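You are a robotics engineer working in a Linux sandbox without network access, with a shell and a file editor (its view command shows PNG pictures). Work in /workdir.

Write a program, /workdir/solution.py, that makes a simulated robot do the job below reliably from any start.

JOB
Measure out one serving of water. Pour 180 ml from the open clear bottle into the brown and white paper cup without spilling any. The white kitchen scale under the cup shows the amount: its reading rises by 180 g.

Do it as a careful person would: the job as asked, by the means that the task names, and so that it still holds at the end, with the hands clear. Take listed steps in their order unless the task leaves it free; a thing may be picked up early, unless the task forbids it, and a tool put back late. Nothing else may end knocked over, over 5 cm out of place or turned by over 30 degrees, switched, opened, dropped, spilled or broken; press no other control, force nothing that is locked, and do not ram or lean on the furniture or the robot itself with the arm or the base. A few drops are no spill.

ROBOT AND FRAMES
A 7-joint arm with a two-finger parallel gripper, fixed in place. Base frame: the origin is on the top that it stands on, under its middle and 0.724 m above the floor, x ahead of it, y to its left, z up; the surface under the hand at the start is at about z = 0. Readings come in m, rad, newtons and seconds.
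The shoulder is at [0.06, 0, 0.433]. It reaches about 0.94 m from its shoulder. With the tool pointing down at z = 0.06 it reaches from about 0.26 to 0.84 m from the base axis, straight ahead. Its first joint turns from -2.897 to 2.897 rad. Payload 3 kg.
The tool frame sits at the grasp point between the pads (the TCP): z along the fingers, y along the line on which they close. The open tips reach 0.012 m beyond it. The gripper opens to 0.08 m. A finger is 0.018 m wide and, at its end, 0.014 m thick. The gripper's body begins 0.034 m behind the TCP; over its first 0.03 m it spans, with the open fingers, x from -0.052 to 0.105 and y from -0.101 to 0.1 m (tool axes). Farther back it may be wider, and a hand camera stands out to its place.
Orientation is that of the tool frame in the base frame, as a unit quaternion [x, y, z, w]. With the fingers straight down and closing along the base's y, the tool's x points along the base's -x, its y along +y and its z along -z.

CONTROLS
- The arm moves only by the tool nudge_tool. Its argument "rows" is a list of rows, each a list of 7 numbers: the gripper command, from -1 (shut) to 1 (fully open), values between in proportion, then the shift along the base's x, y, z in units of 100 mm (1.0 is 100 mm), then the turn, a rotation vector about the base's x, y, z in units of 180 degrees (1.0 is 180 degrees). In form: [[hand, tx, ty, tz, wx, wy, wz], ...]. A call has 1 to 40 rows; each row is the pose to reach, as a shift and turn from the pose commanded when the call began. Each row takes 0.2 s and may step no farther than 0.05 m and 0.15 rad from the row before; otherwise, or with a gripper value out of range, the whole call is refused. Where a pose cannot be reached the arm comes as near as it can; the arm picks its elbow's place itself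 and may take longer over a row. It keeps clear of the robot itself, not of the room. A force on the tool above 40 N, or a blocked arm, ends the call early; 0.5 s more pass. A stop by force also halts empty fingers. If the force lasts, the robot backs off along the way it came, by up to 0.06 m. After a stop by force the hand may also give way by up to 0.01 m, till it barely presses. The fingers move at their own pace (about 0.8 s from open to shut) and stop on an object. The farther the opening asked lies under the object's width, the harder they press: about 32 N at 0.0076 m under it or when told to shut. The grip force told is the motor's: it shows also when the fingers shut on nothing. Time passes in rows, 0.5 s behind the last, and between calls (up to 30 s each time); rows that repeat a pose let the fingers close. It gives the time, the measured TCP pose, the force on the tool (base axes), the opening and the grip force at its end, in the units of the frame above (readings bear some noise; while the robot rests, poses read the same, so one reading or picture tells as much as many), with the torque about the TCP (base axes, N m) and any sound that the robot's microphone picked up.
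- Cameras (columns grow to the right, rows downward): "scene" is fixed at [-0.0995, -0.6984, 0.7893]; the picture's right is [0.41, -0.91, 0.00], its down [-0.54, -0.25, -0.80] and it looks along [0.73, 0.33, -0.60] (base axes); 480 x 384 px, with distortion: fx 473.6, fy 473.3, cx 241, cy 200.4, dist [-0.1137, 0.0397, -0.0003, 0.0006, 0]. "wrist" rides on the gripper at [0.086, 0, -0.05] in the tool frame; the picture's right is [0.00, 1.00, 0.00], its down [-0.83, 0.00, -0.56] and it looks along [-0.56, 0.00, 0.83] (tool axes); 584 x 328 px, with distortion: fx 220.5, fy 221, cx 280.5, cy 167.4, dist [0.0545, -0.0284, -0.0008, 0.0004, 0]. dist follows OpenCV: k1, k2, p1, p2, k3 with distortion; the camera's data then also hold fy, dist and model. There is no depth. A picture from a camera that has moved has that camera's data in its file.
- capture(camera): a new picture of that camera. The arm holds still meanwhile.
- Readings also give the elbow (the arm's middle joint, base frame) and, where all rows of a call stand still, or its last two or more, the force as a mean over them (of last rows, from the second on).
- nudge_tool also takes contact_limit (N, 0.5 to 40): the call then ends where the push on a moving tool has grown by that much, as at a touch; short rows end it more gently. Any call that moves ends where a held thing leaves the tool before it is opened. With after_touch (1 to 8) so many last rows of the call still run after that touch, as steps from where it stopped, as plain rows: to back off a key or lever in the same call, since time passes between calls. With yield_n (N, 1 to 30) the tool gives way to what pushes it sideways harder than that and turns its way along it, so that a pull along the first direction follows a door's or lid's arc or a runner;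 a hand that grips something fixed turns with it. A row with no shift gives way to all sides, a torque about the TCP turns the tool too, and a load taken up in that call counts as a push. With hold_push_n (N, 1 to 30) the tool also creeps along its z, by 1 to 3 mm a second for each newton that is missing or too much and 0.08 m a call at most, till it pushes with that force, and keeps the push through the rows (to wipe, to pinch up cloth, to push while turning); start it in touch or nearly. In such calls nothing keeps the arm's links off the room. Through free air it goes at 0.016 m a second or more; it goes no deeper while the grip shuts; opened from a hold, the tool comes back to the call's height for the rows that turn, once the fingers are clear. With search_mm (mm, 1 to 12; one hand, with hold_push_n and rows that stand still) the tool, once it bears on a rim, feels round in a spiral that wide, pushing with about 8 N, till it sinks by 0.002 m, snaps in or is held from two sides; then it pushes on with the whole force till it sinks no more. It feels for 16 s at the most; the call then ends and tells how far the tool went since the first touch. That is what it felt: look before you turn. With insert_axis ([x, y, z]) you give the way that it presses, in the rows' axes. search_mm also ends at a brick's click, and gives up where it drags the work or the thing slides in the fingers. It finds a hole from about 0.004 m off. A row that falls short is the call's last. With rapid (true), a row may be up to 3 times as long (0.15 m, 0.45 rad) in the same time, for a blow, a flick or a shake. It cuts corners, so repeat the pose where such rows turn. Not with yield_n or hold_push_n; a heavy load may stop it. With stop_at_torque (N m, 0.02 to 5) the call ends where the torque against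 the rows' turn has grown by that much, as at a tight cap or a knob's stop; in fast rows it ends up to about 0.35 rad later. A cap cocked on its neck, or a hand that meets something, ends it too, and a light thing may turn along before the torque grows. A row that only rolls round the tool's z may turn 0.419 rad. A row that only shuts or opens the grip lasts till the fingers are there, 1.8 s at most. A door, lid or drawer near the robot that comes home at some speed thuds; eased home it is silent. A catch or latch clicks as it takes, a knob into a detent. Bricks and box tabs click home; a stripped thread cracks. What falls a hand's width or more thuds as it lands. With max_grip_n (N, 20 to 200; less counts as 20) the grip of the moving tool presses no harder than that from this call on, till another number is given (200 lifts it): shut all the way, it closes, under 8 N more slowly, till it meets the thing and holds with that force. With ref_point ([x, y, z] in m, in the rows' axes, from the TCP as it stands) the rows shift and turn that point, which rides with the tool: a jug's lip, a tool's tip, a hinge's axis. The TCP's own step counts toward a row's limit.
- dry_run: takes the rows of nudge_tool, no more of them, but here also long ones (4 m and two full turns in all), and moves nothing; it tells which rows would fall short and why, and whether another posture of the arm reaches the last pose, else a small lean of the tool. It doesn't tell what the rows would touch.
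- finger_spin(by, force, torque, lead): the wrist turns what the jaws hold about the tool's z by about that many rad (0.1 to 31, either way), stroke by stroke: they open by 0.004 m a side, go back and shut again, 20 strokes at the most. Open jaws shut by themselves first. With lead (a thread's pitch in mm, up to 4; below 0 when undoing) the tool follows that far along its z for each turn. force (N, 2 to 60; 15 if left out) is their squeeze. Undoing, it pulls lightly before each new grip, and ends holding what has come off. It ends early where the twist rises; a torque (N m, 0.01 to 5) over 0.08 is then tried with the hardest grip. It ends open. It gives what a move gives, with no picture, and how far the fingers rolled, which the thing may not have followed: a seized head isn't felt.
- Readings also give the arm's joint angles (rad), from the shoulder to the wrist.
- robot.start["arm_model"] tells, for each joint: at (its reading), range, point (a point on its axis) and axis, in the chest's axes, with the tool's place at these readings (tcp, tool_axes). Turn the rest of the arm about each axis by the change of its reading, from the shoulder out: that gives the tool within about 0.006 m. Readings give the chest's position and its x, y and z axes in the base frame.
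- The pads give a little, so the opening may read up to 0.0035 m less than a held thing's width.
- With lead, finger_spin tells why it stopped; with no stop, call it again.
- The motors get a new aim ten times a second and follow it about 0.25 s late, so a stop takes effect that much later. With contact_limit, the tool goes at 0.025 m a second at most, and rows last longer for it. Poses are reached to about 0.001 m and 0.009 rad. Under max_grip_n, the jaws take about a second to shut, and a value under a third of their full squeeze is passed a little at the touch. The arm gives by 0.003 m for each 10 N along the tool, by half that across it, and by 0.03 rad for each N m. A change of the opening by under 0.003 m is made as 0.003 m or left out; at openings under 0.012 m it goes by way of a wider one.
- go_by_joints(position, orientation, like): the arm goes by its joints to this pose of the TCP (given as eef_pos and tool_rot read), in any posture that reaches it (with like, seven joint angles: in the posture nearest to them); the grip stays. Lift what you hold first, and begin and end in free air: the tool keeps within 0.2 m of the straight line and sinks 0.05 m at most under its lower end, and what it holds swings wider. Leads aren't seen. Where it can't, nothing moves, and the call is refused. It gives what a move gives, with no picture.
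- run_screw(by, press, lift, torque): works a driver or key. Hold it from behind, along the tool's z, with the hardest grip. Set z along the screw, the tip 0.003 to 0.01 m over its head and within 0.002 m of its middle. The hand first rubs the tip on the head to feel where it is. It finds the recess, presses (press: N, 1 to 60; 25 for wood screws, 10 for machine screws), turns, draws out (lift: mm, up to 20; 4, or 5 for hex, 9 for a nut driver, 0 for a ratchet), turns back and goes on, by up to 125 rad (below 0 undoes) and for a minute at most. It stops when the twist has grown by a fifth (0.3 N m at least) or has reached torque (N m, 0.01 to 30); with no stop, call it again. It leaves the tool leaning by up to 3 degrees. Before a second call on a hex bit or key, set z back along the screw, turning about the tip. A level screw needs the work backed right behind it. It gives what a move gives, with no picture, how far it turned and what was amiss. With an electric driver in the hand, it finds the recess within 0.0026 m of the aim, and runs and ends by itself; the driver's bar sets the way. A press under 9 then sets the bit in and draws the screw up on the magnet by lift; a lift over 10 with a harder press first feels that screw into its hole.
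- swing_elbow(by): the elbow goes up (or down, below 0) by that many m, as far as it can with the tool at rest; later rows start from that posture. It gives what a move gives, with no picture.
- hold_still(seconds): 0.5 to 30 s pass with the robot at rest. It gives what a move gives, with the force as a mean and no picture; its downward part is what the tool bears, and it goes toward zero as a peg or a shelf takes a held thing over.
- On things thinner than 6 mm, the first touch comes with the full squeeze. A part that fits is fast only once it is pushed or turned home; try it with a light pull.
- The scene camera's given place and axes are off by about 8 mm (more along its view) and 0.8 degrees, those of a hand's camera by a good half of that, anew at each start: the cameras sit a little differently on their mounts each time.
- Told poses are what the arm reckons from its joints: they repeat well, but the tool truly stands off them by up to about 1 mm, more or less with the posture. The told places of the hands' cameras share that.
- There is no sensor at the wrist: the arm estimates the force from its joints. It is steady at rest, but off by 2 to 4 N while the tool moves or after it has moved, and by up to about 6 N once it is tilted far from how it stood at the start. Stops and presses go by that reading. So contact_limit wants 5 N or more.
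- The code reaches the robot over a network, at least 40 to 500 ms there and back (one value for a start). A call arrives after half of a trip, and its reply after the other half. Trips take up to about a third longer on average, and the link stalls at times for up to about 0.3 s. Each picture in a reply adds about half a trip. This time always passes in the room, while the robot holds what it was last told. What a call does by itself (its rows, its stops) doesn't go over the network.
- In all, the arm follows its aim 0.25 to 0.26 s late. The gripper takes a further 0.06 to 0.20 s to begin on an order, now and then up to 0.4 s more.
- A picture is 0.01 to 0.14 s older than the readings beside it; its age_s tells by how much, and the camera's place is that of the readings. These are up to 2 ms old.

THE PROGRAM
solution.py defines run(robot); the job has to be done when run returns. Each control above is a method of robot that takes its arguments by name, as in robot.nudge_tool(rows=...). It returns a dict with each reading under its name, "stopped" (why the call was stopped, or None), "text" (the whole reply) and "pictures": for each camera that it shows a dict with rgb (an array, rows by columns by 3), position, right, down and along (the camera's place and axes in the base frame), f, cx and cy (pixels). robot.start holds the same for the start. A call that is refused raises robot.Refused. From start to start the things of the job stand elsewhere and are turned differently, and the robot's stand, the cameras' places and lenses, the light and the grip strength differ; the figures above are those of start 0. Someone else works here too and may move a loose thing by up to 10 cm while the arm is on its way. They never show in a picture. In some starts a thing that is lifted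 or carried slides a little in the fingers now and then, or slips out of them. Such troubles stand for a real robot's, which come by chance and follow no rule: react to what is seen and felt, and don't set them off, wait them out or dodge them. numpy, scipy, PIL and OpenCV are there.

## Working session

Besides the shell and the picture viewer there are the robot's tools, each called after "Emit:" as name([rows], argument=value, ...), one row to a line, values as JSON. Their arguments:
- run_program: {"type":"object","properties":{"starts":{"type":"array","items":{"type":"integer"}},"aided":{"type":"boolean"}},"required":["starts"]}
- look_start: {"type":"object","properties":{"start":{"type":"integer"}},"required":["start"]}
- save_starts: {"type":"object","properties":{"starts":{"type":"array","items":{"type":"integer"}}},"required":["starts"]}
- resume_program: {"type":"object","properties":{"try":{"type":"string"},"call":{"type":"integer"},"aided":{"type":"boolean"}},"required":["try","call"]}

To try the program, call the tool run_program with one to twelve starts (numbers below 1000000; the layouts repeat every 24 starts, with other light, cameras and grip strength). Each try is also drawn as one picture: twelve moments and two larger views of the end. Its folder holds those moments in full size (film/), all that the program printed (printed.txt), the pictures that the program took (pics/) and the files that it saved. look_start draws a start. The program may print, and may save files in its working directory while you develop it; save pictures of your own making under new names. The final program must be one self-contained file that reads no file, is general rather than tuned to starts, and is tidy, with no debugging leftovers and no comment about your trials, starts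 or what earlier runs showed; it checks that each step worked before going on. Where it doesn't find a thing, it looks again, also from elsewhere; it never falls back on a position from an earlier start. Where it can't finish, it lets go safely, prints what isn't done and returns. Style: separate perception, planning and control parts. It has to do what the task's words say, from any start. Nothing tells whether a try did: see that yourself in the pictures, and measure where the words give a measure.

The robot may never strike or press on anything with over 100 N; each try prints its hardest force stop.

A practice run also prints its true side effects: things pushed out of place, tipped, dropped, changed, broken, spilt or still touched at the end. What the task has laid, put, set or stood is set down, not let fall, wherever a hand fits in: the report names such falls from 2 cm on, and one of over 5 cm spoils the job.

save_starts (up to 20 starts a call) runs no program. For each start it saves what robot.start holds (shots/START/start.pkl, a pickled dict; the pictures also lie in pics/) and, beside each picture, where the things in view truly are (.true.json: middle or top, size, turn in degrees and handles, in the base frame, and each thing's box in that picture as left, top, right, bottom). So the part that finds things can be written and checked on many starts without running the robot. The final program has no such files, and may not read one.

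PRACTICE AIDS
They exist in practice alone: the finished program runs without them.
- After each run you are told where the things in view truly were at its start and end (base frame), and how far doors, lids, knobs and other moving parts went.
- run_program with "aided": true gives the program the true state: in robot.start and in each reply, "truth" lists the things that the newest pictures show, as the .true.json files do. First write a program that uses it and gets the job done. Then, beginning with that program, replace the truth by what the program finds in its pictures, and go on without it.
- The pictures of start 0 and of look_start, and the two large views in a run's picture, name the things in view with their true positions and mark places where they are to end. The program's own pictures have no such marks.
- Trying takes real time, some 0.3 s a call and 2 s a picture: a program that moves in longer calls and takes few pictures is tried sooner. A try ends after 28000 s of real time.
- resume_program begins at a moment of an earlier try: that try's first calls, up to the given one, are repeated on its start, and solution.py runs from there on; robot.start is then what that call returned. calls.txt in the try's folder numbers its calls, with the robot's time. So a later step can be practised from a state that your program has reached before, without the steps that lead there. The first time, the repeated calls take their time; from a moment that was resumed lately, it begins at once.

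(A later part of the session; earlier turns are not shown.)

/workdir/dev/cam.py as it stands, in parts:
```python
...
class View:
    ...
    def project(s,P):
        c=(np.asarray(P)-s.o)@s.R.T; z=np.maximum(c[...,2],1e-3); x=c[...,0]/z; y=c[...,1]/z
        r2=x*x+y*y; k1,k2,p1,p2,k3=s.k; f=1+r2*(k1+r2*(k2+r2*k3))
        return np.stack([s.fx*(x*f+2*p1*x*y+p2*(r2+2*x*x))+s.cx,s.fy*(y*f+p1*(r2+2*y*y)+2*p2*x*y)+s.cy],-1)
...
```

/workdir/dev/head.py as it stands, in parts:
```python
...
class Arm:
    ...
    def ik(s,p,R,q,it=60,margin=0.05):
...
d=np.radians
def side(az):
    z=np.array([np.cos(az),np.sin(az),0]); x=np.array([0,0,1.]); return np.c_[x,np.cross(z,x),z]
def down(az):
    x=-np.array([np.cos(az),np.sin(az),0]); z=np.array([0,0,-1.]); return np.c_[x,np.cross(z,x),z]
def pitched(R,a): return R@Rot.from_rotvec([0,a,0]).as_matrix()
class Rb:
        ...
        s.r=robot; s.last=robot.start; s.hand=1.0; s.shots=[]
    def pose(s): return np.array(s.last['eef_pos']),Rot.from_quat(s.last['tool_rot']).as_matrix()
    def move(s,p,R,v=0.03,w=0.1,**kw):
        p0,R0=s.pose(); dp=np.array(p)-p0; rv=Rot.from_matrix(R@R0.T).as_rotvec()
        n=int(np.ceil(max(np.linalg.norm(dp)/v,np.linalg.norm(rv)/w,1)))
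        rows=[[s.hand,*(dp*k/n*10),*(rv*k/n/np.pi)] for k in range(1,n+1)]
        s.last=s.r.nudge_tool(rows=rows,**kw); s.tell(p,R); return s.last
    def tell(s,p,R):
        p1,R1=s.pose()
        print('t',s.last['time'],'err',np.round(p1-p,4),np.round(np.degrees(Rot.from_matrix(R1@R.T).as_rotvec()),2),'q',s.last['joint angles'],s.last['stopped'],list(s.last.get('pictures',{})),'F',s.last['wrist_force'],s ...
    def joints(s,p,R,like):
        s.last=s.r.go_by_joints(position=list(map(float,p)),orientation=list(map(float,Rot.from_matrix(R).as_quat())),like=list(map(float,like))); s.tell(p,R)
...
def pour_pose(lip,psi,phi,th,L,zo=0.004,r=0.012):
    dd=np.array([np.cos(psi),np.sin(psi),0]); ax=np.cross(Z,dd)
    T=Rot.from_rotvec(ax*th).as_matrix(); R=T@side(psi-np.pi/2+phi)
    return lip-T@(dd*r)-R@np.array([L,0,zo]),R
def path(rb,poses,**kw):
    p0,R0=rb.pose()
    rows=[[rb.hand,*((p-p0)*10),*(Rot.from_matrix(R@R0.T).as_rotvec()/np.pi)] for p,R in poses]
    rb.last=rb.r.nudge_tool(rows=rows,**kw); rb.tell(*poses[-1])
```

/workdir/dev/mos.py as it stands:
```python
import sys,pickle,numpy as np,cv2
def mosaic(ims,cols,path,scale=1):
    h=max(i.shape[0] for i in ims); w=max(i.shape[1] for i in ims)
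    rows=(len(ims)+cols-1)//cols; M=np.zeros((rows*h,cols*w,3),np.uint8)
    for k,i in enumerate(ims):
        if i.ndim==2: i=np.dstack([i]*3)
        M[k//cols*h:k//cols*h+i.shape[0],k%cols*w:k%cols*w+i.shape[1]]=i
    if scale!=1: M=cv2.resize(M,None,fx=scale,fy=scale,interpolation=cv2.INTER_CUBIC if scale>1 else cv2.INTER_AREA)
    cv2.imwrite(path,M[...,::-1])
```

View /tmp/a.png

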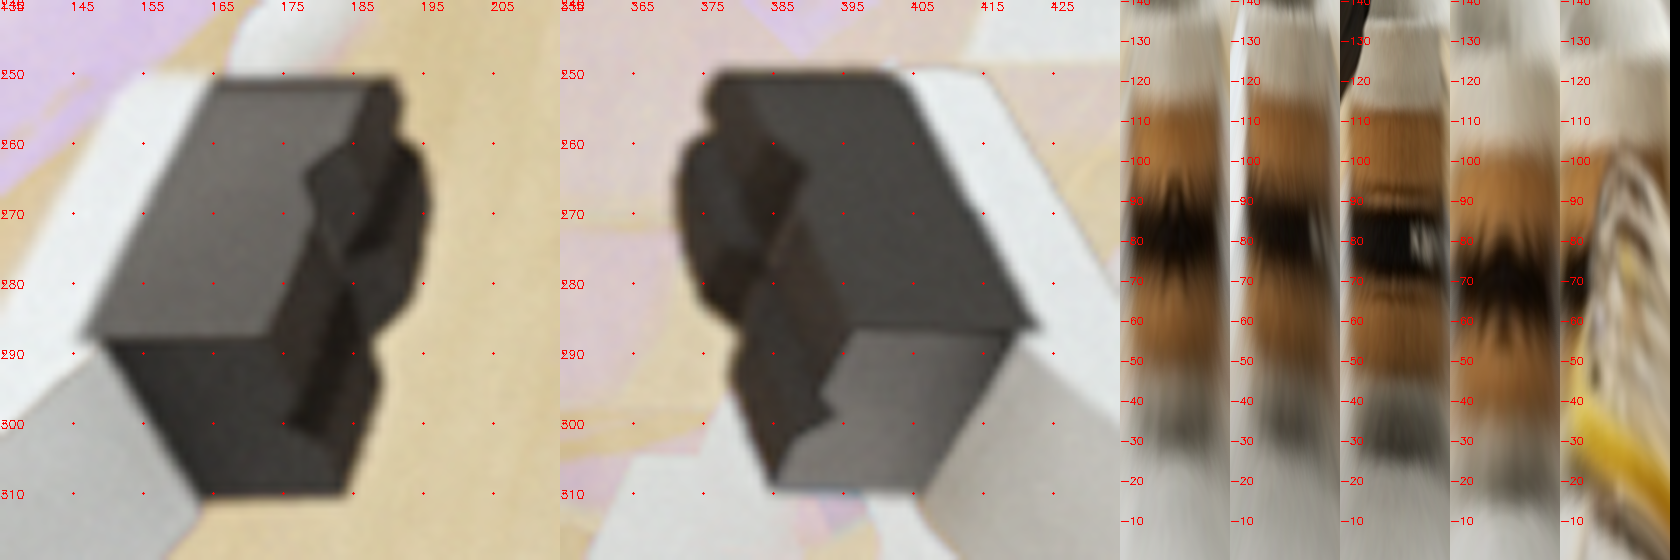

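```bash
cd /workdir; cat > dev/fing.py <<'E'
import sys; sys.path.insert(0,'dev')
from mos import *; from cam import *
from scipy.spatial.transform import Rotation as Rot
from scipy.optimize import minimize
from scipy.ndimage import map_coordinates
np.set_printoptions(precision=2,suppress=True,linewidth=200)
Lp=np.array([(165,250.5),(190.5,250.5),(192,254),(191,258),(194.5,262),(196,269),(193.5,281),(187.7,288),(189,294),(183.7,310.5),(163.5,311),(149.5,288.5),(146.5,287.5)])
Rp=np.array([(402,250),(378,249.5),(375,254),(376,258),(372,262),(371,267),(374,280),(380.3,287),(378.5,293),(384.5,309.3),(405.5,309.7),(420,287),(423,286.5)])
def toolview(s):
    v=View(s['pictures']['wrist']); R=Rot.from_quat(s['tool_rot']).as_matrix()
    v.o=R.T@(v.o-s['eef_pos']); v.R=v.R@R; return v
def back(v,px,x=0.005):
    K=np.array([[v.fx,0,v.cx],[0,v.fy,v.cy],[0,0,1]])
    n=cv2.undistortPoints(px.reshape(-1,1,2).astype(float),K,v.k).reshape(-1,2)
    r=np.c_[n,np.ones(len(n))]@v.R
    return v.o+r*((x-v.o[0])/r[:,0])[:,None]
S=[pickle.load(open(f'shots/{i}/start.pkl','rb')) for i in range(40)]
V=[toolview(s) for s in S]
def samples(poly):
    P=[];N=[]
    for a,b in zip(poly,np.roll(poly,-1,0)):
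        n=max(1,int(np.linalg.norm(b-a)/0.001)); t=(np.arange(n)+.5)/n
        P.append(a+t[:,None]*(b-a)); e=(b-a)/np.linalg.norm(b-a); N.append(np.tile([0,-e[2],e[1]],(n,1)))
    P=np.vstack(P);N=np.vstack(N)
    if np.sum((P-P.mean(0))*N)<0: N=-N
    return P,N
def fit(v,poly):
    P,N=samples(poly); P=np.r_[P,P*[1,-1,1]]; N=np.r_[N,N*[1,-1,1]]
    g=cv2.GaussianBlur(np.sqrt(v.rgb.astype(np.float32).mean(2)),(0,0),0.8)
    def score(t,roll,w):
        import copy; u=copy.copy(v); u.R=Rot.from_rotvec([0,0,roll]).as_matrix()@v.R
        f=lambda Q:(lambda uv:map_coordinates(g,[uv[...,1],uv[...,0]],order=1,mode='nearest'))(u.project(Q-t[...,None,:]))
        return np.clip(f(P+w*N)-f(P-w*N),-2,5).mean(-1)
    G=np.stack(np.meshgrid(*[np.arange(-.012,.0121,.001)]*3,indexing='ij'),-1).reshape(-1,3)
    t=G[np.argmax(score(G,0,0.001))]
    r=minimize(lambda x:-score(x[:3]*1e-3,x[3]*0.01,0.0006),np.r_[t*1e3,0],method='Nelder-Mead',options=dict(initial_simplex=np.r_[t*1e3,0]+np.r_[np.zeros((1,4)),np.eye(4)*.5],xatol=.01,fatol=1e-4))
    return r.x,-r.fun
v0=V[0]
import copy
def sym(x):
    v=copy.copy(v0); v.o=v0.o+[0,x[0],0]; v.R=Rot.from_rotvec([0,0,x[1]]).as_matrix()@v0.R
    return back(v,Lp),back(v,Rp)*[1,-1,1]
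r=minimize(lambda x:np.sum((np.subtract(*sym(x*1e-3))*1e3)**2),[0,0]); print(r.x,r.fun)
poly=np.mean(sym(r.x*1e-3),0)
X=[]
for i,v in enumerate(V):
    x,s=fit(v,poly); X.append(np.r_[x,s,(v.o-[0.086,0,-0.05])*1e3])
X=np.array(X); print(X[:14]); print(X.mean(0),X.std(0)); print('true pos std',(X[:,:3]+X[:,5:]).std(0),(X[:,:3]+X[:,5:]).mean(0), 'min score',X[:,4].min())
print(poly*1e3)
pickle.dump((X,poly),open('/tmp/fing.pkl','wb'))
E
python3 dev/fing.py
```

```text
[ 0.07 -4.38] 2.0537873412556187
[[ -0.09  -0.08   0.2   -0.25   4.19   0.3   -1.2   -0.8 ]
 [  7.81  -4.1   -5.81  -0.23   4.24  -1.2    1.4   -1.2 ]
 [ -3.6    3.56  -8.53  -0.58   3.79   1.3   -1.25  -1.07]
 [ -2.03   5.25  -6.84  -0.11   3.73  -1.1   -2.    -1.4 ]
 [  2.49   4.78 -10.13   0.91   3.74   0.8   -1.8   -0.97]
 [ -6.67   4.76  -4.33  -0.07   3.63   0.6   -1.9   -0.9 ]
 [  0.33  -0.42  -2.47   0.19   4.4   -0.6   -1.13  -0.8 ]
 [ -7.41   2.69   2.61  -0.16   3.98   1.6   -0.67  -0.9 ]
 [ -0.71   0.27  -2.22   0.42   4.32   1.8    0.92  -1.38]
 [  0.06   1.05 -11.18   0.45   3.62  -0.5    1.27  -1.3 ]
 [ -4.53  -3.22  -1.68   0.85   4.2   -0.4    1.7   -1.4 ]
 [-12.99   1.31  11.16   0.98   3.16   1.3   -1.07  -1.18]
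 [ -6.36   3.85  -9.97  -0.29   3.63   2.2    1.08  -1.02]
 [ -3.31   5.2   -1.94  -0.24   4.15  -0.6   -1.5   -1.3 ]]
[-2.86  0.87 -2.27  0.15  4.04  0.36  0.05 -1.15] [4.05 3.04 4.27 0.5  0.33 1.18 1.24 0.19]
true pos std [3.91 2.69 4.29] [-2.49  0.92 -3.42] min score 3.163425922393799
[[  5.   -49.53   7.31]
 [  5.   -39.32   7.31]
 [  5.   -37.73   5.42]
 [  5.   -37.5    3.6 ]
 [  5.   -35.39   1.83]
 [  5.   -34.06  -0.71]
 [  5.   -33.44  -5.59]
 [  5.   -34.73  -8.1 ]
 [  5.   -33.43 -10.18]
 [  5.   -33.41 -15.41]
 [  5.   -40.17 -15.48]
 [  5.   -48.62  -8.04]
 [  5.   -49.83  -7.76]]
```

```bash
cd /workdir; cat dev/head.py > solution.py; cat >> solution.py <<'E'
def base_clear(b,az):
    a=np.array([np.cos(az),np.sin(az)]); P=b[:2]-np.linspace(.1,.29,8)[:,None]*a
    box=np.linalg.norm(P-np.clip(P,[-.2,-.125],[.15,.23]),axis=1)
    return box.min()-0.05
def plan(A,b,h):
    rad=np.arctan2(b[1],b[0]-0.06)
    for al in sorted(range(-40,31,5),key=lambda a:abs(a-9) if a<=15 else a+10):
        az=rad+d(al); a=np.array([np.cos(az),np.sin(az),0]); R=side(az)
        if base_clear(b,az)<0.025: continue
        q=[rad+0.8,1.0,-0.5,2.3,-2.5,1.5,0.5]; ok=True
        for p in (b+h*Z,b-0.04*a+h*Z,b-0.04*a+0.27*Z,b-0.04*a+0.33*Z):
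            q,o=A.ik(p,R,q,it=150,margin=0.08); ok&=o
        if ok: print('alpha',al,np.round(q,2)); return az,a,R,q
def run(robot):
    A=Arm(robot.start); rb=Rb(robot)
    T={t['name']:np.array(t['centre']) for t in robot.start['truth']}
    t0=time.time()
    def snap():
        t1=time.time(); r=rb.snap(); T.update({t['name']:np.array(t['centre']) for t in r['truth']}); print('   pic',round(t1-t0,1),round(time.time()-t1,1),T.get('water bottle'),T.get('paper cup'))
        r['reading']=rb.last
    c=T['paper cup']*[1,1,0]; az=np.arctan2(c[1],c[0]); u=np.array([np.cos(az),np.sin(az),0]); n=np.array([-u[1],u[0],0]); az0=az
    h=0.117
    rb.move(0.46*u+0.40*Z,pitched(down(az),d(-10)),v=0.045,w=0.14); snap()
    rb.move(0.70*u-0.08*n+0.38*Z,down(az+0.2),v=0.045,w=0.14); snap()
    b=T['water bottle']*[1,1,0]; az,a,R,q=plan(A,b,h)
    rb.joints(b-0.04*a+0.33*Z,R,q)
    rb.move(b-0.04*a+0.27*Z,R); snap()
    for k in range(3):
        b=T['water bottle']*[1,1,0]; az,a,R,q=plan(A,b,h)
        rb.move(b-0.04*a+0.27*Z,R)
        rb.move(b-0.04*a+h*Z,R); snap()
        if np.linalg.norm(T['water bottle'][:2]-b[:2])<0.005: break
        rb.move(b-0.04*a+0.27*Z,R)
    rb.move(b-0.004*a+h*Z,R,v=0.012); snap()
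    rb.move(b-0.03*a+h*Z,R,v=0.015);rb.move(b-0.03*a+0.29*Z,R)
    c=T['paper cup']*[1,1,0]
    psi=az0+d(60); phi=d(22); dd=np.array([np.cos(psi),np.sin(psi),0]); L=0.213-h
    p,R=pour_pose(c-0.025*dd+0.007*np.cross(Z,dd)+0.15*Z,psi,phi,d(88),L)
    if np.linalg.norm(b-c)>0.27:
        rb.move(p*[1,1,0]+0.29*Z,side(psi-np.pi/2+phi)); rb.move(p*[1,1,0]+0.25*Z,R); rb.move(p,R); snap()
    pickle.dump(rb.shots,open('shots.pkl','wb'))
E
```

```text
(no output)
```

Emit:
run_program(starts=[1,2,3,4,5,9,10,11,14,18,20,22], aided=true)

```text
start 1: the program ran to its end; ended at 29 s after 18 calls; force stops 0; side effects: none; picture: runs/006_start1/film.png
truly, at the start (base frame, m): water bottle middle [0.358, -0.502, 0.107], turned -68.0 degrees; paper cup middle [0.659, -0.648, 0.074], turned -45.0 degrees
truly, at the end (base frame, m): water bottle middle [0.358, -0.502, 0.107], turned -68.0 degrees; paper cup middle [0.659, -0.648, 0.074], turned -45.0 degrees; kitchen scale tare button middle [0.624, -0.76, 0.019], slid to -0.0 (shut 0.0, open 0.002); kitchen scale middle [0.646, -0.66, 0.009], turned -45.0 degrees; hand gel cap middle [0.592, -0.369, 0.081], turned -25.0 degrees; lid middle [0.799, -0.827, 0.007], turned -45.0 degrees; tablet middle [0.682, -0.317, 0.077], turned -73.0 degrees
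truly, parts that move: kitchen scale tare button slides from 0 (shut) to 2 (open) mm: -0 at the start, -0 to -0 on the way, -0 at the end
t 1.9 err [-0.0001  0.0009  0.0001] [-0.05  0.09 -0.33] q [-1.159, -0.457, 0.283, 2.655, 0.204, 0.764, -0.246] None [] F [-0.1, -2.0, 1.5] [0.33, -0.17, -0.2] 0.08
   pic 2.7 2.1 [ 0.358 -0.502  0.107] [ 0.659 -0.648  0.074]
t 5.2 err [0.0001 0.0006 0.0004] [ 0.04 -0.25  0.18] q [-1.211, 0.422, 0.295, 1.641, -0.129, 1.096, -0.307] None [] F [0.6, -0.6, 0.5] [0.24, 0.1, -0.24] 0.08
   pic 9.2 3.0 [ 0.358 -0.502  0.107] [ 0.659 -0.648  0.074]
alpha -15 [-0.    0.18 -0.87  2.61 -2.66  1.14 -0.06]
t 11.2 err [-0.0005 -0.0006  0.0002] [ 0.1   0.13 -0.18] q [-0.049, 0.171, -0.822, 2.611, -2.663, 1.141, -0.073] None [] F [0.5, -0.7, 1.7] [0.35, 0.02, -0.16] 0.08
t 12.8 err [ 0.      0.0006 -0.0009] [-0.16 -0.08  0.34] q [-0.054, 0.443, -0.752, 2.564, -2.594, 1.215, 0.133] None [] F [0.8, -0.8, 2.9] [0.55, 0.16, -0.13] 0.08
   pic 24.3 2.0 [ 0.358 -0.502  0.107] [ 0.659 -0.648  0.074]
alpha -15 [-0.    0.18 -0.87  2.61 -2.66  1.14 -0.06]
t 14.7 err [ 0.0008 -0.0002  0.0001] [-0.05 -0.06 -0.23] q [-0.054, 0.44, -0.752, 2.56, -2.583, 1.208, 0.124] None [] F [0.8, -0.5, 2.1] [0.43, 0.15, -0.32] 0.08
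t 16.8 err [-0.0005  0.0007  0.0005] [ 0.08 -0.16  0.23] q [-0.194, 0.948, -0.503, 2.332, -2.407, 1.344, 0.347] None [] F [-0.7, -0.1, 0.9] [0.35, 0.23, 0.05] 0.08
   pic 32.2 2.3 [ 0.358 -0.502  0.107] [ 0.659 -0.648  0.074]
t 18.9 err [-0.0003 -0.0007  0.0001] [-0.14  0.21 -0.29] q [-0.237, 0.983, -0.529, 2.231, -2.438, 1.283, 0.323] None [] F [0.1, 0.5, 0.7] [0.3, 0.27, -0.22] 0.08
   pic 37.5 3.2 [ 0.358 -0.502  0.107] [ 0.659 -0.648  0.074]
t 20.7 err [ 0.0008  0.0001 -0.0003] [ 0.18 -0.03  0.23] q [-0.202, 0.958, -0.513, 2.304, -2.419, 1.321, 0.344] None [] F [0.8, -1.5, -0.2] [0.19, 0.09, -0.2] 0.08
t 22.7 err [-0.0004  0.0001 -0.0001] [0.28 0.1  0.23] q [-0.038, 0.38, -0.805, 2.552, -2.628, 1.157, 0.084] None [] F [-0.4, -0.5, 0.1] [0.18, 0.11, -0.29] 0.08
t 25.6 err [-0.0002 -0.0006 -0.0001] [ 0.    0.   -0.39] q [-0.075, 1.41, -1.204, 1.501, -2.862, 0.674, 0.99] None [] F [-1.1, 0.2, 1.7] [0.38, 0.46, -0.19] 0.08
t 27.0 err [-0.0002  0.001   0.0362] [ 2.106e+01 -7.817e+01 -5.000e-02] q [0.0, 1.717, -1.443, 1.468, -2.862, 0.571, 1.257] None [] F [-0.1, -1.2, 1.6] [0.48, 0.01, -0.09] 0.08
t 28.0 err [-0.0002  0.0006  0.1251] [ 20.91 -77.62   0.18] q [-0.002, 1.721, -1.445, 1.468, -2.861, 0.569, 1.251] None [] F [0.4, -1.1, 1.7] [0.47, -0.01, 0.0] 0.08
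   pic 59.6 3.4 [ 0.358 -0.502  0.107] [ 0.659 -0.648  0.074]

start 2: the program ran to its end; ended at 17 s after 14 calls; force stops 0; side effects: none; picture: runs/006_start2/film.png
truly, at the start (base frame, m): water bottle middle [0.516, -0.423, 0.107], turned 165.0 degrees; paper cup middle [0.659, -0.647, 0.074], turned -45.0 degrees; hand gel cap middle [0.593, -0.368, 0.081], turned -25.0 degrees
truly, at the end (base frame, m): water bottle middle [0.516, -0.423, 0.107], turned 165.0 degrees; paper cup middle [0.659, -0.647, 0.074], turned -45.0 degrees; hand gel cap middle [0.593, -0.368, 0.081], turned -25.0 degrees; hand gel bottle middle [0.593, -0.368, 0.04], turned -25.0 degrees; tablet middle [0.682, -0.317, 0.077], turned -73.0 degrees; tablet stand middle [0.683, -0.317, 0.051], turned -73.0 degrees; reversi disc middle [0.465, -0.106, 0.057], turned 96.0 degrees; reversi disc middle [0.435, -0.079, 0.057], turned 22.0 degrees; kitchen scale middle [0.647, -0.66, 0.009], turned -45.0 degrees; reversi disc middle [0.406, -0.047, 0.057], turned -15.0 degrees; bell plunger middle [0.877, -0.396, 0.059], slid to -0.0 (shut 0.0, open 0.005)
truly, parts that move: bell plunger slides from 0 (shut) to 5 (open) mm: -0 at the start, -0 to -0 on the way, -0 at the end; kitchen scale tare button slides from 0 (shut) to 2 (open) mm: -0 at the start, -0 to -0 on the way, -0 at the end; white score peg slides from 0 (shut) to 136 (open) mm: -0 at the start, -0 to -0 on the way, -0 at the end; tablet volume plus key slides from 0 (shut) to 1 (open) mm: -0 at the start, -0 to -0 on the way, -0 at the end; tablet volume minus key slides from 0 (shut) to 1 (open) mm: -0 at the start, -0 to -0 on the way, -0 at the end
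t 1.8 err [-0.0008 -0.0002 -0.0005] [-0.18  0.15 -0.13] q [-1.011, -0.442, 0.129, 2.656, 0.101, 0.75, -0.178] None [] F [-1.6, 0.2, -0.3] [-0.17, -0.49, 0.03] 0.08
   pic 1.8 1.1 [ 0.516 -0.423  0.107] [ 0.659 -0.647  0.074]
t 3.6 err [ 0.0002 -0.0004  0.0006] [ 0.54  0.2  -0.23] q [-1.052, 0.419, 0.108, 1.625, -0.045, 1.112, -0.353] None [] F [-1.3, 0.5, 0.6] [-0.12, -0.41, 0.02] 0.08
   pic 4.8 1.2 [ 0.516 -0.423  0.107] [ 0.659 -0.647  0.074]
alpha -15 [ 0.24  0.3  -0.84  2.48 -2.65  1.07 -0.01]
t 8.3 err [0.0002 0.0003 0.0004] [-0.04 -0.07 -0.17] q [0.213, 0.291, -0.812, 2.482, -2.651, 1.073, -0.019] None [] F [-1.0, 0.6, -1.9] [-0.16, -0.05, 0.03] 0.08
t 9.5 err [-0.0009 -0.0004 -0.0009] [-0.08 -0.14  0.37] q [0.161, 0.506, -0.719, 2.443, -2.609, 1.15, 0.134] None [] F [-0.6, -0.1, -1.7] [-0.31, -0.09, 0.03] 0.08
   pic 14.0 1.4 [ 0.516 -0.423  0.107] [ 0.659 -0.647  0.074]
alpha -15 [ 0.24  0.3  -0.84  2.48 -2.65  1.07 -0.01]
t 10.8 err [0.0008 0.     0.0006] [ 0.23  0.24 -0.28] q [0.162, 0.497, -0.721, 2.438, -2.597, 1.133, 0.115] None [] F [-0.8, -0.6, -0.9] [-0.17, -0.04, 0.1] 0.08
t 12.6 err [-0.0007  0.0003 -0.0002] [-0.16 -0.28  0.15] q [0.033, 0.972, -0.501, 2.224, -2.442, 1.299, 0.307] None [] F [-0.4, -0.6, 0.0] [-0.25, 0.01, 0.09] 0.08
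   pic 20.0 1.2 [ 0.516 -0.423  0.107] [ 0.659 -0.647  0.074]
t 14.1 err [ 0.0005  0.0001 -0.0002] [0.19 0.17 0.12] q [-0.014, 1.004, -0.522, 2.117, -2.48, 1.227, 0.286] None [] F [0.3, 0.3, -1.6] [-0.49, -0.01, -0.17] 0.08
   pic 23.4 2.3 [ 0.516 -0.423  0.107] [ 0.659 -0.647  0.074]
t 15.2 err [-0.0002 -0.0004  0.    ] [-0.1   0.33 -0.24] q [0.023, 0.979, -0.511, 2.192, -2.447, 1.267, 0.288] None [] F [-0.5, 0.0, -0.8] [-0.42, -0.13, 0.03] 0.08
t 16.9 err [-0.      0.0007 -0.0001] [ 0.   -0.   -0.21] q [0.176, 0.459, -0.759, 2.426, -2.62, 1.1, 0.091] None [] F [0.3, -0.1, 0.0] [-0.15, -0.08, -0.11] 0.08

start 3: the program ran to its end; ended at 20 s after 14 calls; force stops 0; side effects: none; picture: runs/006_start3/film.png
truly, at the start (base frame, m): water bottle middle [0.554, -0.435, 0.107], turned -148.0 degrees; paper cup middle [0.659, -0.647, 0.074], turned -45.0 degrees; hand gel cap middle [0.593, -0.368, 0.081], turned -25.0 degrees; hand gel bottle middle [0.593, -0.368, 0.04], turned -25.0 degrees
truly, at the end (base frame, m): water bottle middle [0.554, -0.435, 0.107], turned -148.0 degrees; paper cup middle [0.659, -0.647, 0.074], turned -45.0 degrees; hand gel cap middle [0.593, -0.368, 0.081], turned -25.0 degrees; hand gel bottle middle [0.593, -0.368, 0.04], turned -25.0 degrees; tablet middle [0.682, -0.317, 0.077], turned -73.0 degrees; tablet stand middle [0.683, -0.317, 0.051], turned -73.0 degrees; reversi disc middle [0.498, -0.136, 0.057], turned 133.0 degrees; reversi disc middle [0.527, -0.108, 0.057], turned -32.0 degrees; kitchen scale middle [0.647, -0.66, 0.009], turned -45.0 degrees; reversi disc middle [0.465, -0.106, 0.057], turned 96.0 degrees; reversi disc middle [0.496, -0.079, 0.057], turned 59.0 degrees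; reversi disc middle [0.556, -0.075, 0.057], turned -69.0 degrees; bell plunger middle [0.877, -0.396, 0.059], slid to -0.0 (shut 0.0, open 0.005); reversi disc middle [0.435, -0.079, 0.057], turned 22.0 degrees; reversi disc middle [0.525, -0.048, 0.057], turned -52.0 degrees; reversi disc middle [0.586, -0.047, 0.057], turned -106.0 degrees
truly, parts that move: bell plunger slides from 0 (shut) to 5 (open) mm: -0 at the start, -0 to -0 on the way, -0 at the end; tablet volume plus key slides from 0 (shut) to 1 (open) mm: -0 at the start, -0 to -0 on the way, -0 at the end; tablet volume minus key slides from 0 (shut) to 1 (open) mm: -0 at the start, -0 to -0 on the way, -0 at the end; tablet power key slides from 0 (shut) to 1 (open) mm: -0 at the start, -0 to -0 on the way, -0 at the end; kitchen scale tare button slides from 0 (shut) to 2 (open) mm: -0 at the start, -0 to -0 on the way, -0 at the end
t 2.0 err [-0.0002 -0.0004 -0.0005] [-0.02 -0.03 -0.  ] q [-1.028, -0.442, 0.148, 2.655, 0.12, 0.754, -0.194] None [] F [-0.9, 1.6, 2.0] [-0.28, -0.14, 0.02] 0.08
   pic 2.5 1.6 [ 0.554 -0.435  0.107] [ 0.659 -0.647  0.074]
t 4.9 err [0.001  0.0011 0.0014] [-0.03 -0.11 -0.34] q [-1.079, 0.408, 0.141, 1.641, -0.063, 1.094, -0.34] None [] F [1.1, 2.2, 1.3] [0.01, 0.23, 0.23] 0.08
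   pic 7.3 3.9 [ 0.554 -0.435  0.107] [ 0.659 -0.647  0.074]
alpha -15 [ 0.21  0.4  -0.81  2.35 -2.65  1.    0.03]
t 10.6 err [0.0007 0.0002 0.0006] [ 0.    0.   -0.03] q [0.185, 0.386, -0.78, 2.354, -2.648, 1.002, 0.014] None [] F [-2.2, 3.4, -0.5] [0.06, -0.2, -0.07] 0.08
t 11.8 err [-0.0007 -0.0004 -0.0011] [ 0.03 -0.11 -0.06] q [0.134, 0.571, -0.698, 2.32, -2.604, 1.082, 0.131] None [] F [-1.5, 2.7, 0.8] [0.24, -0.11, 0.0] 0.08
   pic 22.5 1.5 [ 0.554 -0.435  0.107] [ 0.659 -0.647  0.074]
alpha -15 [ 0.21  0.4  -0.81  2.35 -2.65  1.    0.03]
t 13.3 err [0.0001 0.0004 0.0002] [-0.    0.   -0.17] q [0.136, 0.567, -0.7, 2.32, -2.602, 1.079, 0.126] None [] F [-1.1, 3.9, 1.0] [0.19, -0.08, -0.11] 0.08
t 15.2 err [-0.0005 -0.0005 -0.0001] [0.01 0.18 0.26] q [0.014, 1.0, -0.511, 2.112, -2.471, 1.227, 0.272] None [] F [-3.0, 4.6, -1.1] [-0.06, -0.14, 0.09] 0.08
   pic 28.6 1.7 [ 0.554 -0.435  0.107] [ 0.659 -0.647  0.074]
t 16.7 err [-0.0004 -0.0003  0.0003] [-0.    0.    0.19] q [-0.035, 1.04, -0.525, 2.0, -2.498, 1.168, 0.257] None [] F [-0.2, 4.6, -0.4] [-0.05, -0.13, -0.25] 0.08
   pic 32.1 2.1 [ 0.554 -0.435  0.107] [ 0.659 -0.647  0.074]
t 18.0 err [0.001  0.0008 0.0007] [-0.    0.   -0.17] q [0.003, 1.009, -0.515, 2.08, -2.466, 1.206, 0.26] None [] F [-2.5, 3.2, 0.3] [0.01, -0.26, -0.04] 0.08
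t 19.8 err [-0.0001 -0.0003 -0.0008] [ 0.11  0.21 -0.21] q [0.141, 0.532, -0.73, 2.299, -2.621, 1.031, 0.098] None [] F [-1.6, 3.1, -1.4] [0.01, -0.22, -0.05] 0.08

start 4: the program ran to its end; ended at 28 s after 18 calls; force stops 0; side effects: none; picture: runs/006_start4/film.png
truly, at the start (base frame, m): water bottle middle [0.448, -0.365, 0.107], turned -50.0 degrees; paper cup middle [0.659, -0.647, 0.074], turned -45.0 degrees
truly, at the end (base frame, m): paper cup middle [0.659, -0.647, 0.074], turned -45.0 degrees; kitchen scale tare button middle [0.625, -0.76, 0.019], slid to -0.0 (shut 0.0, open 0.002); kitchen scale middle [0.647, -0.66, 0.009], turned -45.0 degrees; hand gel cap middle [0.593, -0.368, 0.081], turned -25.0 degrees; hand gel bottle middle [0.593, -0.368, 0.04], turned -25.0 degrees; lid middle [0.799, -0.827, 0.007], turned -45.0 degrees; tablet middle [0.682, -0.317, 0.077], turned -73.0 degrees
truly, parts that move: bell plunger slides from 0 (shut) to 5 (open) mm: -0 at the start, -0 to -0 on the way, -0 at the end; kitchen scale tare button slides from 0 (shut) to 2 (open) mm: -0 at the start, -0 to -0 on the way, -0 at the end
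t 1.9 err [-0.0002  0.0003 -0.0007] [-0.25 -0.07 -0.38] q [-1.061, -0.447, 0.183, 2.658, 0.14, 0.75, -0.201] None [] F [-1.1, -2.4, 0.7] [0.2, -0.31, 0.08] 0.0799
   pic 2.7 2.8 [ 0.448 -0.365  0.107] [ 0.659 -0.647  0.074]
t 4.4 err [-0.0004 -0.0004  0.0005] [0.54 0.2  0.38] q [-1.107, 0.421, 0.173, 1.625, -0.073, 1.114, -0.346] None [] F [-2.5, -0.4, 1.4] [-0.1, -0.15, 0.04] 0.0799
   pic 8.3 1.9 [ 0.448 -0.365  0.107] [ 0.659 -0.647  0.074]
alpha 10 [ 1.04  1.61 -1.24  2.79 -2.78  1.19  1.49]
t 10.5 err [ 0.0001  0.0004 -0.0001] [0.02 0.08 0.05] q [1.03, 1.569, -1.25, 2.791, -2.798, 1.201, 1.449] None [] F [-1.6, -2.9, 0.4] [-0.25, 0.15, 0.0] 0.0799
t 11.8 err [-0.0003 -0.0001  0.0004] [-0.26 -0.01 -0.03] q [0.939, 1.499, -1.101, 2.733, -2.649, 1.26, 1.307] None [] F [0.2, -2.0, -0.2] [-0.49, 0.22, -0.07] 0.0799
   pic 25.1 2.5 [ 0.449 -0.365  0.107] [ 0.659 -0.647  0.074]
alpha 10 [ 1.04  1.61 -1.24  2.78 -2.78  1.18  1.49]
t 13.4 err [-0.     -0.0006 -0.0001] [ 0.09 -0.28 -0.03] q [0.935, 1.497, -1.103, 2.728, -2.649, 1.26, 1.311] None [] F [-0.6, -1.7, 0.7] [-0.32, 0.23, -0.06] 0.0799
t 15.4 err [ 0.0003  0.     -0.0002] [ 0.02  0.08 -0.18] q [0.651, 1.518, -0.77, 2.475, -2.405, 1.415, 1.058] None [] F [0.6, -1.8, 2.7] [-0.24, 0.5, -0.15] 0.0799
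   pic 32.5 2.3 [ 0.449 -0.365  0.107] [ 0.659 -0.647  0.074]
t 17.3 err [-0.0001  0.0001  0.0004] [0.02 0.08 0.33] q [0.611, 1.539, -0.826, 2.389, -2.463, 1.374, 1.052] None [] F [-1.3, -0.7, -0.4] [-0.56, 0.13, -0.16] 0.0799
   pic 38.5 1.5 [ 0.449 -0.365  0.107] [ 0.659 -0.647  0.074]
t 19.2 err [ 0.0003  0.0009 -0.0002] [ 0.15  0.21 -0.11] q [0.641, 1.52, -0.785, 2.454, -2.423, 1.403, 1.054] None [] F [-0.3, -2.2, -0.4] [-0.35, 0.16, -0.12] 0.0799
t 21.3 err [-0.0006 -0.0002 -0.0001] [ 0.05 -0.1  -0.11] q [0.885, 1.356, -1.194, 2.737, -2.773, 1.295, 1.215] None [] F [-0.1, -2.6, -3.4] [-0.47, -0.09, 0.09] 0.0799
t 24.6 err [ 0.     -0.0006 -0.0001] [-0.   -0.    0.07] q [-0.049, 1.478, -1.26, 1.501, -2.855, 0.665, 1.07] None [] F [-0.2, -2.9, -1.0] [-0.16, 0.14, -0.29] 0.0799
t 25.9 err [0.0006 0.0001 0.036 ] [ 21.68 -78.77   0.35] q [-0.002, 1.723, -1.445, 1.471, -2.855, 0.583, 1.271] None [] F [-1.2, 0.2, -0.5] [-0.32, 0.01, -0.07] 0.0799
t 26.9 err [ 6.000e-04 -1.000e-04  1.253e-01] [ 21.34 -77.99   0.57] q [0.0, 1.728, -1.449, 1.47, -2.855, 0.581, 1.26] None [] F [-0.4, -0.1, -1.4] [-0.18, 0.01, -0.12] 0.0799
   pic 51.5 1.5 [ 0.449 -0.365  0.107] [ 0.659 -0.647  0.074]

start 5: the program ran to its end; ended at 29 s after 18 calls; force stops 0; side effects: none; picture: runs/006_start5/film.png
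truly, at the start (base frame, m): water bottle middle [0.345, -0.369, 0.107], turned -159.0 degrees; paper cup middle [0.659, -0.647, 0.074], turned -45.0 degrees
truly, at the end (base frame, m): water bottle middle [0.345, -0.369, 0.107], turned -159.0 degrees; paper cup middle [0.659, -0.647, 0.074], turned -45.0 degrees; kitchen scale middle [0.647, -0.66, 0.009], turned -45.0 degrees; kitchen scale tare button middle [0.625, -0.76, 0.019], slid to -0.0 (shut 0.0, open 0.002); hand gel cap middle [0.593, -0.368, 0.081], turned -25.0 degrees; hand gel bottle middle [0.593, -0.368, 0.04], turned -25.0 degrees; lid middle [0.799, -0.827, 0.007], turned -45.0 degrees; tablet middle [0.682, -0.317, 0.077], turned -73.0 degrees
truly, parts that move: kitchen scale tare button slides from 0 (shut) to 2 (open) mm: -0 at the start, -0 to -0 on the way, -0 at the end
t 1.9 err [-0.0004 -0.0001 -0.0002] [-0.05  0.09 -0.48] q [-1.176, -0.457, 0.297, 2.653, 0.215, 0.764, -0.255] None [] F [-0.9, -1.8, -1.1] [0.0, -0.11, 0.05] 0.0799
   pic 1.8 1.3 [ 0.345 -0.369  0.107] [ 0.659 -0.647  0.074]
t 4.8 err [ 0.0003 -0.0004  0.0002] [0.5  0.09 0.49] q [-1.203, 0.431, 0.286, 1.625, -0.127, 1.114, -0.316] None [] F [-0.7, 0.6, -1.8] [-0.07, 0.0, -0.04] 0.0799
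   pic 5.5 1.4 [ 0.345 -0.369  0.107] [ 0.659 -0.647  0.074]
alpha -25 [ 0.09 -0.12 -0.67  2.93 -2.36  1.4  -0.27]
t 9.7 err [ 0.0003 -0.0002  0.0003] [ 0.    0.   -0.05] q [0.0, -0.115, -0.578, 2.927, -2.353, 1.393, -0.265] None [] F [0.0, -2.0, -1.7] [-0.19, 0.11, 0.0] 0.0799
t 11.3 err [-0.0004 -0.     -0.0006] [ 0.    0.   -0.05] q [0.117, 0.218, -0.602, 2.848, -2.257, 1.407, -0.007] None [] F [2.0, -2.2, -2.4] [-0.18, 0.02, -0.33] 0.0799
   pic 14.1 2.2 [ 0.345 -0.369  0.107] [ 0.659 -0.647  0.074]
alpha -25 [ 0.09 -0.12 -0.67  2.93 -2.36  1.4  -0.27]
t 13.3 err [-0.0003  0.0002  0.0006] [ 0.    0.   -0.05] q [0.117, 0.211, -0.604, 2.85, -2.26, 1.405, -0.014] None [] F [1.9, -1.6, -2.8] [-0.22, 0.16, -0.27] 0.0799
t 15.6 err [ 0.0002 -0.0003 -0.0007] [ 0.11  0.01 -0.17] q [0.028, 0.871, -0.36, 2.543, -2.056, 1.433, 0.335] None [] F [2.9, -1.2, -2.7] [-0.22, 0.07, -0.43] 0.0799
   pic 21.4 1.6 [ 0.345 -0.369  0.107] [ 0.659 -0.647  0.074]
t 17.8 err [-0.      0.0002  0.0012] [0.05 0.06 0.35] q [-0.009, 0.888, -0.419, 2.491, -2.143, 1.395, 0.33] None [] F [0.8, 0.8, -5.0] [-0.36, 0.04, -0.36] 0.0799
   pic 25.9 2.5 [ 0.345 -0.369  0.107] [ 0.659 -0.647  0.074]
t 19.9 err [ 0.0005  0.0007 -0.0005] [-0.  -0.   0.4] q [0.023, 0.876, -0.377, 2.529, -2.077, 1.419, 0.333] None [] F [2.5, -2.9, -4.3] [-0.3, -0.03, -0.24] 0.0799
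t 22.1 err [-0.0009 -0.0006 -0.0007] [-0.15  0.33 -0.51] q [0.147, 0.133, -0.684, 2.854, -2.304, 1.386, -0.086] None [] F [1.0, -0.3, -2.4] [-0.13, 0.04, -0.24] 0.0799
t 25.6 err [0.0009 0.0003 0.0006] [ 0.26 -0.4   0.18] q [-0.054, 1.454, -1.241, 1.506, -2.862, 0.675, 1.054] None [] F [1.7, -1.2, -3.9] [-0.22, -0.15, -0.18] 0.0799
t 26.9 err [0.0012 0.0009 0.0367] [ 21.88 -79.13   0.15] q [0.002, 1.721, -1.445, 1.473, -2.855, 0.581, 1.276] None [] F [1.3, -1.7, -3.6] [-0.27, -0.09, -0.04] 0.0799
t 28.1 err [0.0009 0.0006 0.1257] [ 21.74 -78.69   0.17] q [0.002, 1.723, -1.445, 1.471, -2.859, 0.579, 1.271] None [] F [1.3, -0.9, -3.5] [-0.26, -0.15, -0.17] 0.0799
   pic 42.3 1.5 [ 0.345 -0.369  0.107] [ 0.659 -0.647  0.074]

start 9: the program ran to its end; ended at 18 s after 14 calls; force stops 0; side effects: none; picture: runs/006_start9/film.png
truly, at the start (base frame, m): water bottle middle [0.461, -0.505, 0.107], turned -27.0 degrees; paper cup middle [0.659, -0.647, 0.074], turned -45.0 degrees
truly, at the end (base frame, m): water bottle middle [0.461, -0.505, 0.107], turned -27.0 degrees; paper cup middle [0.659, -0.647, 0.074], turned -45.0 degrees; hand gel cap middle [0.593, -0.368, 0.081], turned -25.0 degrees; hand gel bottle middle [0.593, -0.368, 0.04], turned -25.0 degrees; tablet middle [0.682, -0.317, 0.077], turned -73.0 degrees; tablet stand middle [0.683, -0.317, 0.051], turned -73.0 degrees; kitchen scale middle [0.647, -0.66, 0.009], turned -45.0 degrees; reversi disc middle [0.498, -0.136, 0.057], turned 133.0 degrees; kitchen scale tare button middle [0.625, -0.76, 0.019], slid to -0.0 (shut 0.0, open 0.002); reversi disc middle [0.465, -0.106, 0.057], turned 96.0 degrees; reversi disc middle [0.527, -0.108, 0.057], turned -32.0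 degrees
truly, parts that move: kitchen scale tare button slides from 0 (shut) to 2 (open) mm: -0 at the start, -0 to -0 on the way, -0 at the end; tablet power key slides from 0 (shut) to 1 (open) mm: -0 at the start, -0 to -0 on the way, -0 at the end
t 2.2 err [ 0.0001 -0.      0.0004] [-0.17  0.14 -0.28] q [-1.264, -0.471, 0.386, 2.648, 0.269, 0.775, -0.298] None [] F [-0.1, -0.9, 0.6] [0.05, -0.17, 0.23] 0.08
   pic 2.5 1.8 [ 0.461 -0.505  0.107] [ 0.659 -0.647  0.074]
t 4.2 err [-0.0007 -0.0007 -0.001 ] [ 0.47 -0.02  0.02] q [-1.304, 0.443, 0.405, 1.63, -0.183, 1.112, -0.274] None [] F [0.4, -0.8, 1.1] [0.06, 0.25, 0.11] 0.08
   pic 6.5 1.4 [ 0.461 -0.505  0.107] [ 0.659 -0.647  0.074]
alpha -15 [ 0.05  0.36 -0.82  2.4  -2.65  1.02  0.01]
t 8.9 err [ 0.      0.0006 -0.0004] [ 0.09 -0.16  0.02] q [0.037, 0.356, -0.801, 2.403, -2.655, 1.028, 0.014] None [] F [-0.6, -0.1, 2.5] [0.31, -0.06, -0.11] 0.08
t 9.9 err [ 0.     -0.0012  0.0005] [-0.34 -0.07  0.09] q [-0.014, 0.552, -0.717, 2.361, -2.602, 1.105, 0.131] None [] F [-1.8, 0.3, 2.5] [0.3, 0.03, 0.13] 0.08
   pic 18.5 1.9 [ 0.461 -0.505  0.107] [ 0.659 -0.647  0.074]
alpha -15 [ 0.05  0.36 -0.82  2.4  -2.65  1.02  0.01]
t 11.3 err [-0.0001  0.0007 -0.0004] [0.2  0.45 0.05] q [-0.01, 0.545, -0.719, 2.365, -2.604, 1.093, 0.122] None [] F [-1.7, 0.3, 2.8] [0.26, -0.01, 0.16] 0.08
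t 13.1 err [ 0.     -0.0008 -0.0002] [ 0.07 -0.34 -0.13] q [-0.14, 0.993, -0.513, 2.15, -2.449, 1.246, 0.29] None [] F [-1.9, 0.0, 2.8] [0.38, 0.09, 0.12] 0.08
   pic 25.3 1.6 [ 0.461 -0.505  0.107] [ 0.659 -0.647  0.074]
t 14.6 err [0.0005 0.0007 0.0005] [-0.18  0.02 -0.2 ] q [-0.185, 1.03, -0.531, 2.044, -2.477, 1.187, 0.267] None [] F [-1.9, 1.1, 2.8] [0.24, 0.14, 0.05] 0.08
   pic 28.8 3.1 [ 0.461 -0.505  0.107] [ 0.659 -0.647  0.074]
t 15.8 err [-0.0006  0.0005 -0.0005] [0.38 0.14 0.13] q [-0.148, 1.0, -0.524, 2.126, -2.468, 1.222, 0.286] None [] F [-1.6, -1.1, 2.7] [0.44, -0.07, 0.14] 0.08
t 17.6 err [ 0.0003 -0.0003  0.0006] [0.   0.   0.34] q [0.003, 0.513, -0.761, 2.346, -2.632, 1.054, 0.113] None [] F [-0.6, -0.5, 2.5] [0.32, 0.17, -0.01] 0.08

start 10: the program ran to its end; ended at 24 s after 18 calls; force stops 0; side effects: none; picture: runs/006_start10/film.png
truly, at the start (base frame, m): water bottle middle [0.369, -0.276, 0.107], turned 19.0 degrees; paper cup middle [0.659, -0.647, 0.074], turned -45.0 degrees
truly, at the end (base frame, m): water bottle middle [0.369, -0.276, 0.107], turned 19.0 degrees; paper cup middle [0.659, -0.647, 0.074], turned -45.0 degrees; kitchen scale middle [0.647, -0.66, 0.009], turned -45.0 degrees; kitchen scale tare button middle [0.625, -0.76, 0.019], slid to -0.0 (shut 0.0, open 0.002); hand gel cap middle [0.593, -0.368, 0.081], turned -25.0 degrees; hand gel bottle middle [0.593, -0.368, 0.04], turned -25.0 degrees; lid middle [0.799, -0.827, 0.007], turned -45.0 degrees; tablet middle [0.682, -0.317, 0.077], turned -73.0 degrees
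truly, parts that move: kitchen scale tare button slides from 0 (shut) to 2 (open) mm: -0 at the start, -0 to -0 on the way, -0 at the end
t 2.0 err [0.0007 0.0001 0.0003] [-0.11 -0.01 -0.27] q [-1.325, -0.482, 0.447, 2.646, 0.318, 0.784, -0.335] None [] F [-0.8, 0.1, -0.8] [-0.02, -0.29, -0.12] 0.08
   pic 2.7 1.6 [ 0.369 -0.276  0.107] [ 0.659 -0.647  0.074]
t 4.1 err [-0.0009  0.0001 -0.0005] [0.07 0.22 0.27] q [-1.365, 0.454, 0.48, 1.632, -0.229, 1.115, -0.253] None [] F [-0.2, 0.3, -0.5] [0.26, -0.2, -0.14] 0.08
   pic 6.5 1.2 [ 0.369 -0.276  0.107] [ 0.659 -0.647  0.074]
alpha -40 [ 0.22 -0.09 -0.37  2.92 -1.85  1.51 -0.31]
t 8.1 err [ 0.0004 -0.0003  0.    ] [-0.04 -0.29 -0.03] q [0.22, -0.089, -0.367, 2.918, -1.855, 1.515, -0.298] None [] F [-0.4, -4.4, 1.8] [0.05, 0.11, 0.35] 0.08
t 9.4 err [-0.0007  0.0004  0.0002] [-0.18  0.04 -0.03] q [0.23, 0.197, -0.339, 2.838, -1.806, 1.485, -0.099] None [] F [-1.8, -2.7, 2.0] [0.01, -0.03, 0.49] 0.08
   pic 13.5 1.0 [ 0.369 -0.276  0.107] [ 0.659 -0.647  0.074]
alpha -40 [ 0.22 -0.09 -0.37  2.92 -1.85  1.51 -0.31]
t 10.8 err [ 0.0003 -0.0003 -0.0001] [ 0.27  0.31 -0.03] q [0.227, 0.19, -0.34, 2.838, -1.813, 1.473, -0.112] None [] F [-1.3, -2.8, 1.7] [-0.08, -0.04, 0.35] 0.08
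t 12.6 err [ 0.0001  0.0003 -0.0006] [-0.05 -0.06 -0.03] q [0.211, 0.826, -0.243, 2.531, -1.705, 1.421, 0.218] None [] F [-0.6, -2.4, 0.8] [0.04, -0.12, 0.39] 0.08
   pic 18.3 1.4 [ 0.369 -0.276  0.107] [ 0.659 -0.647  0.074]
t 14.3 err [-0.0003 -0.0006  0.0004] [-0.   -0.    0.15] q [0.171, 0.84, -0.307, 2.506, -1.798, 1.386, 0.222] None [] F [-0.7, -1.9, 1.7] [-0.06, 0.01, 0.32] 0.08
   pic 21.9 2.3 [ 0.369 -0.276  0.107] [ 0.659 -0.647  0.074]
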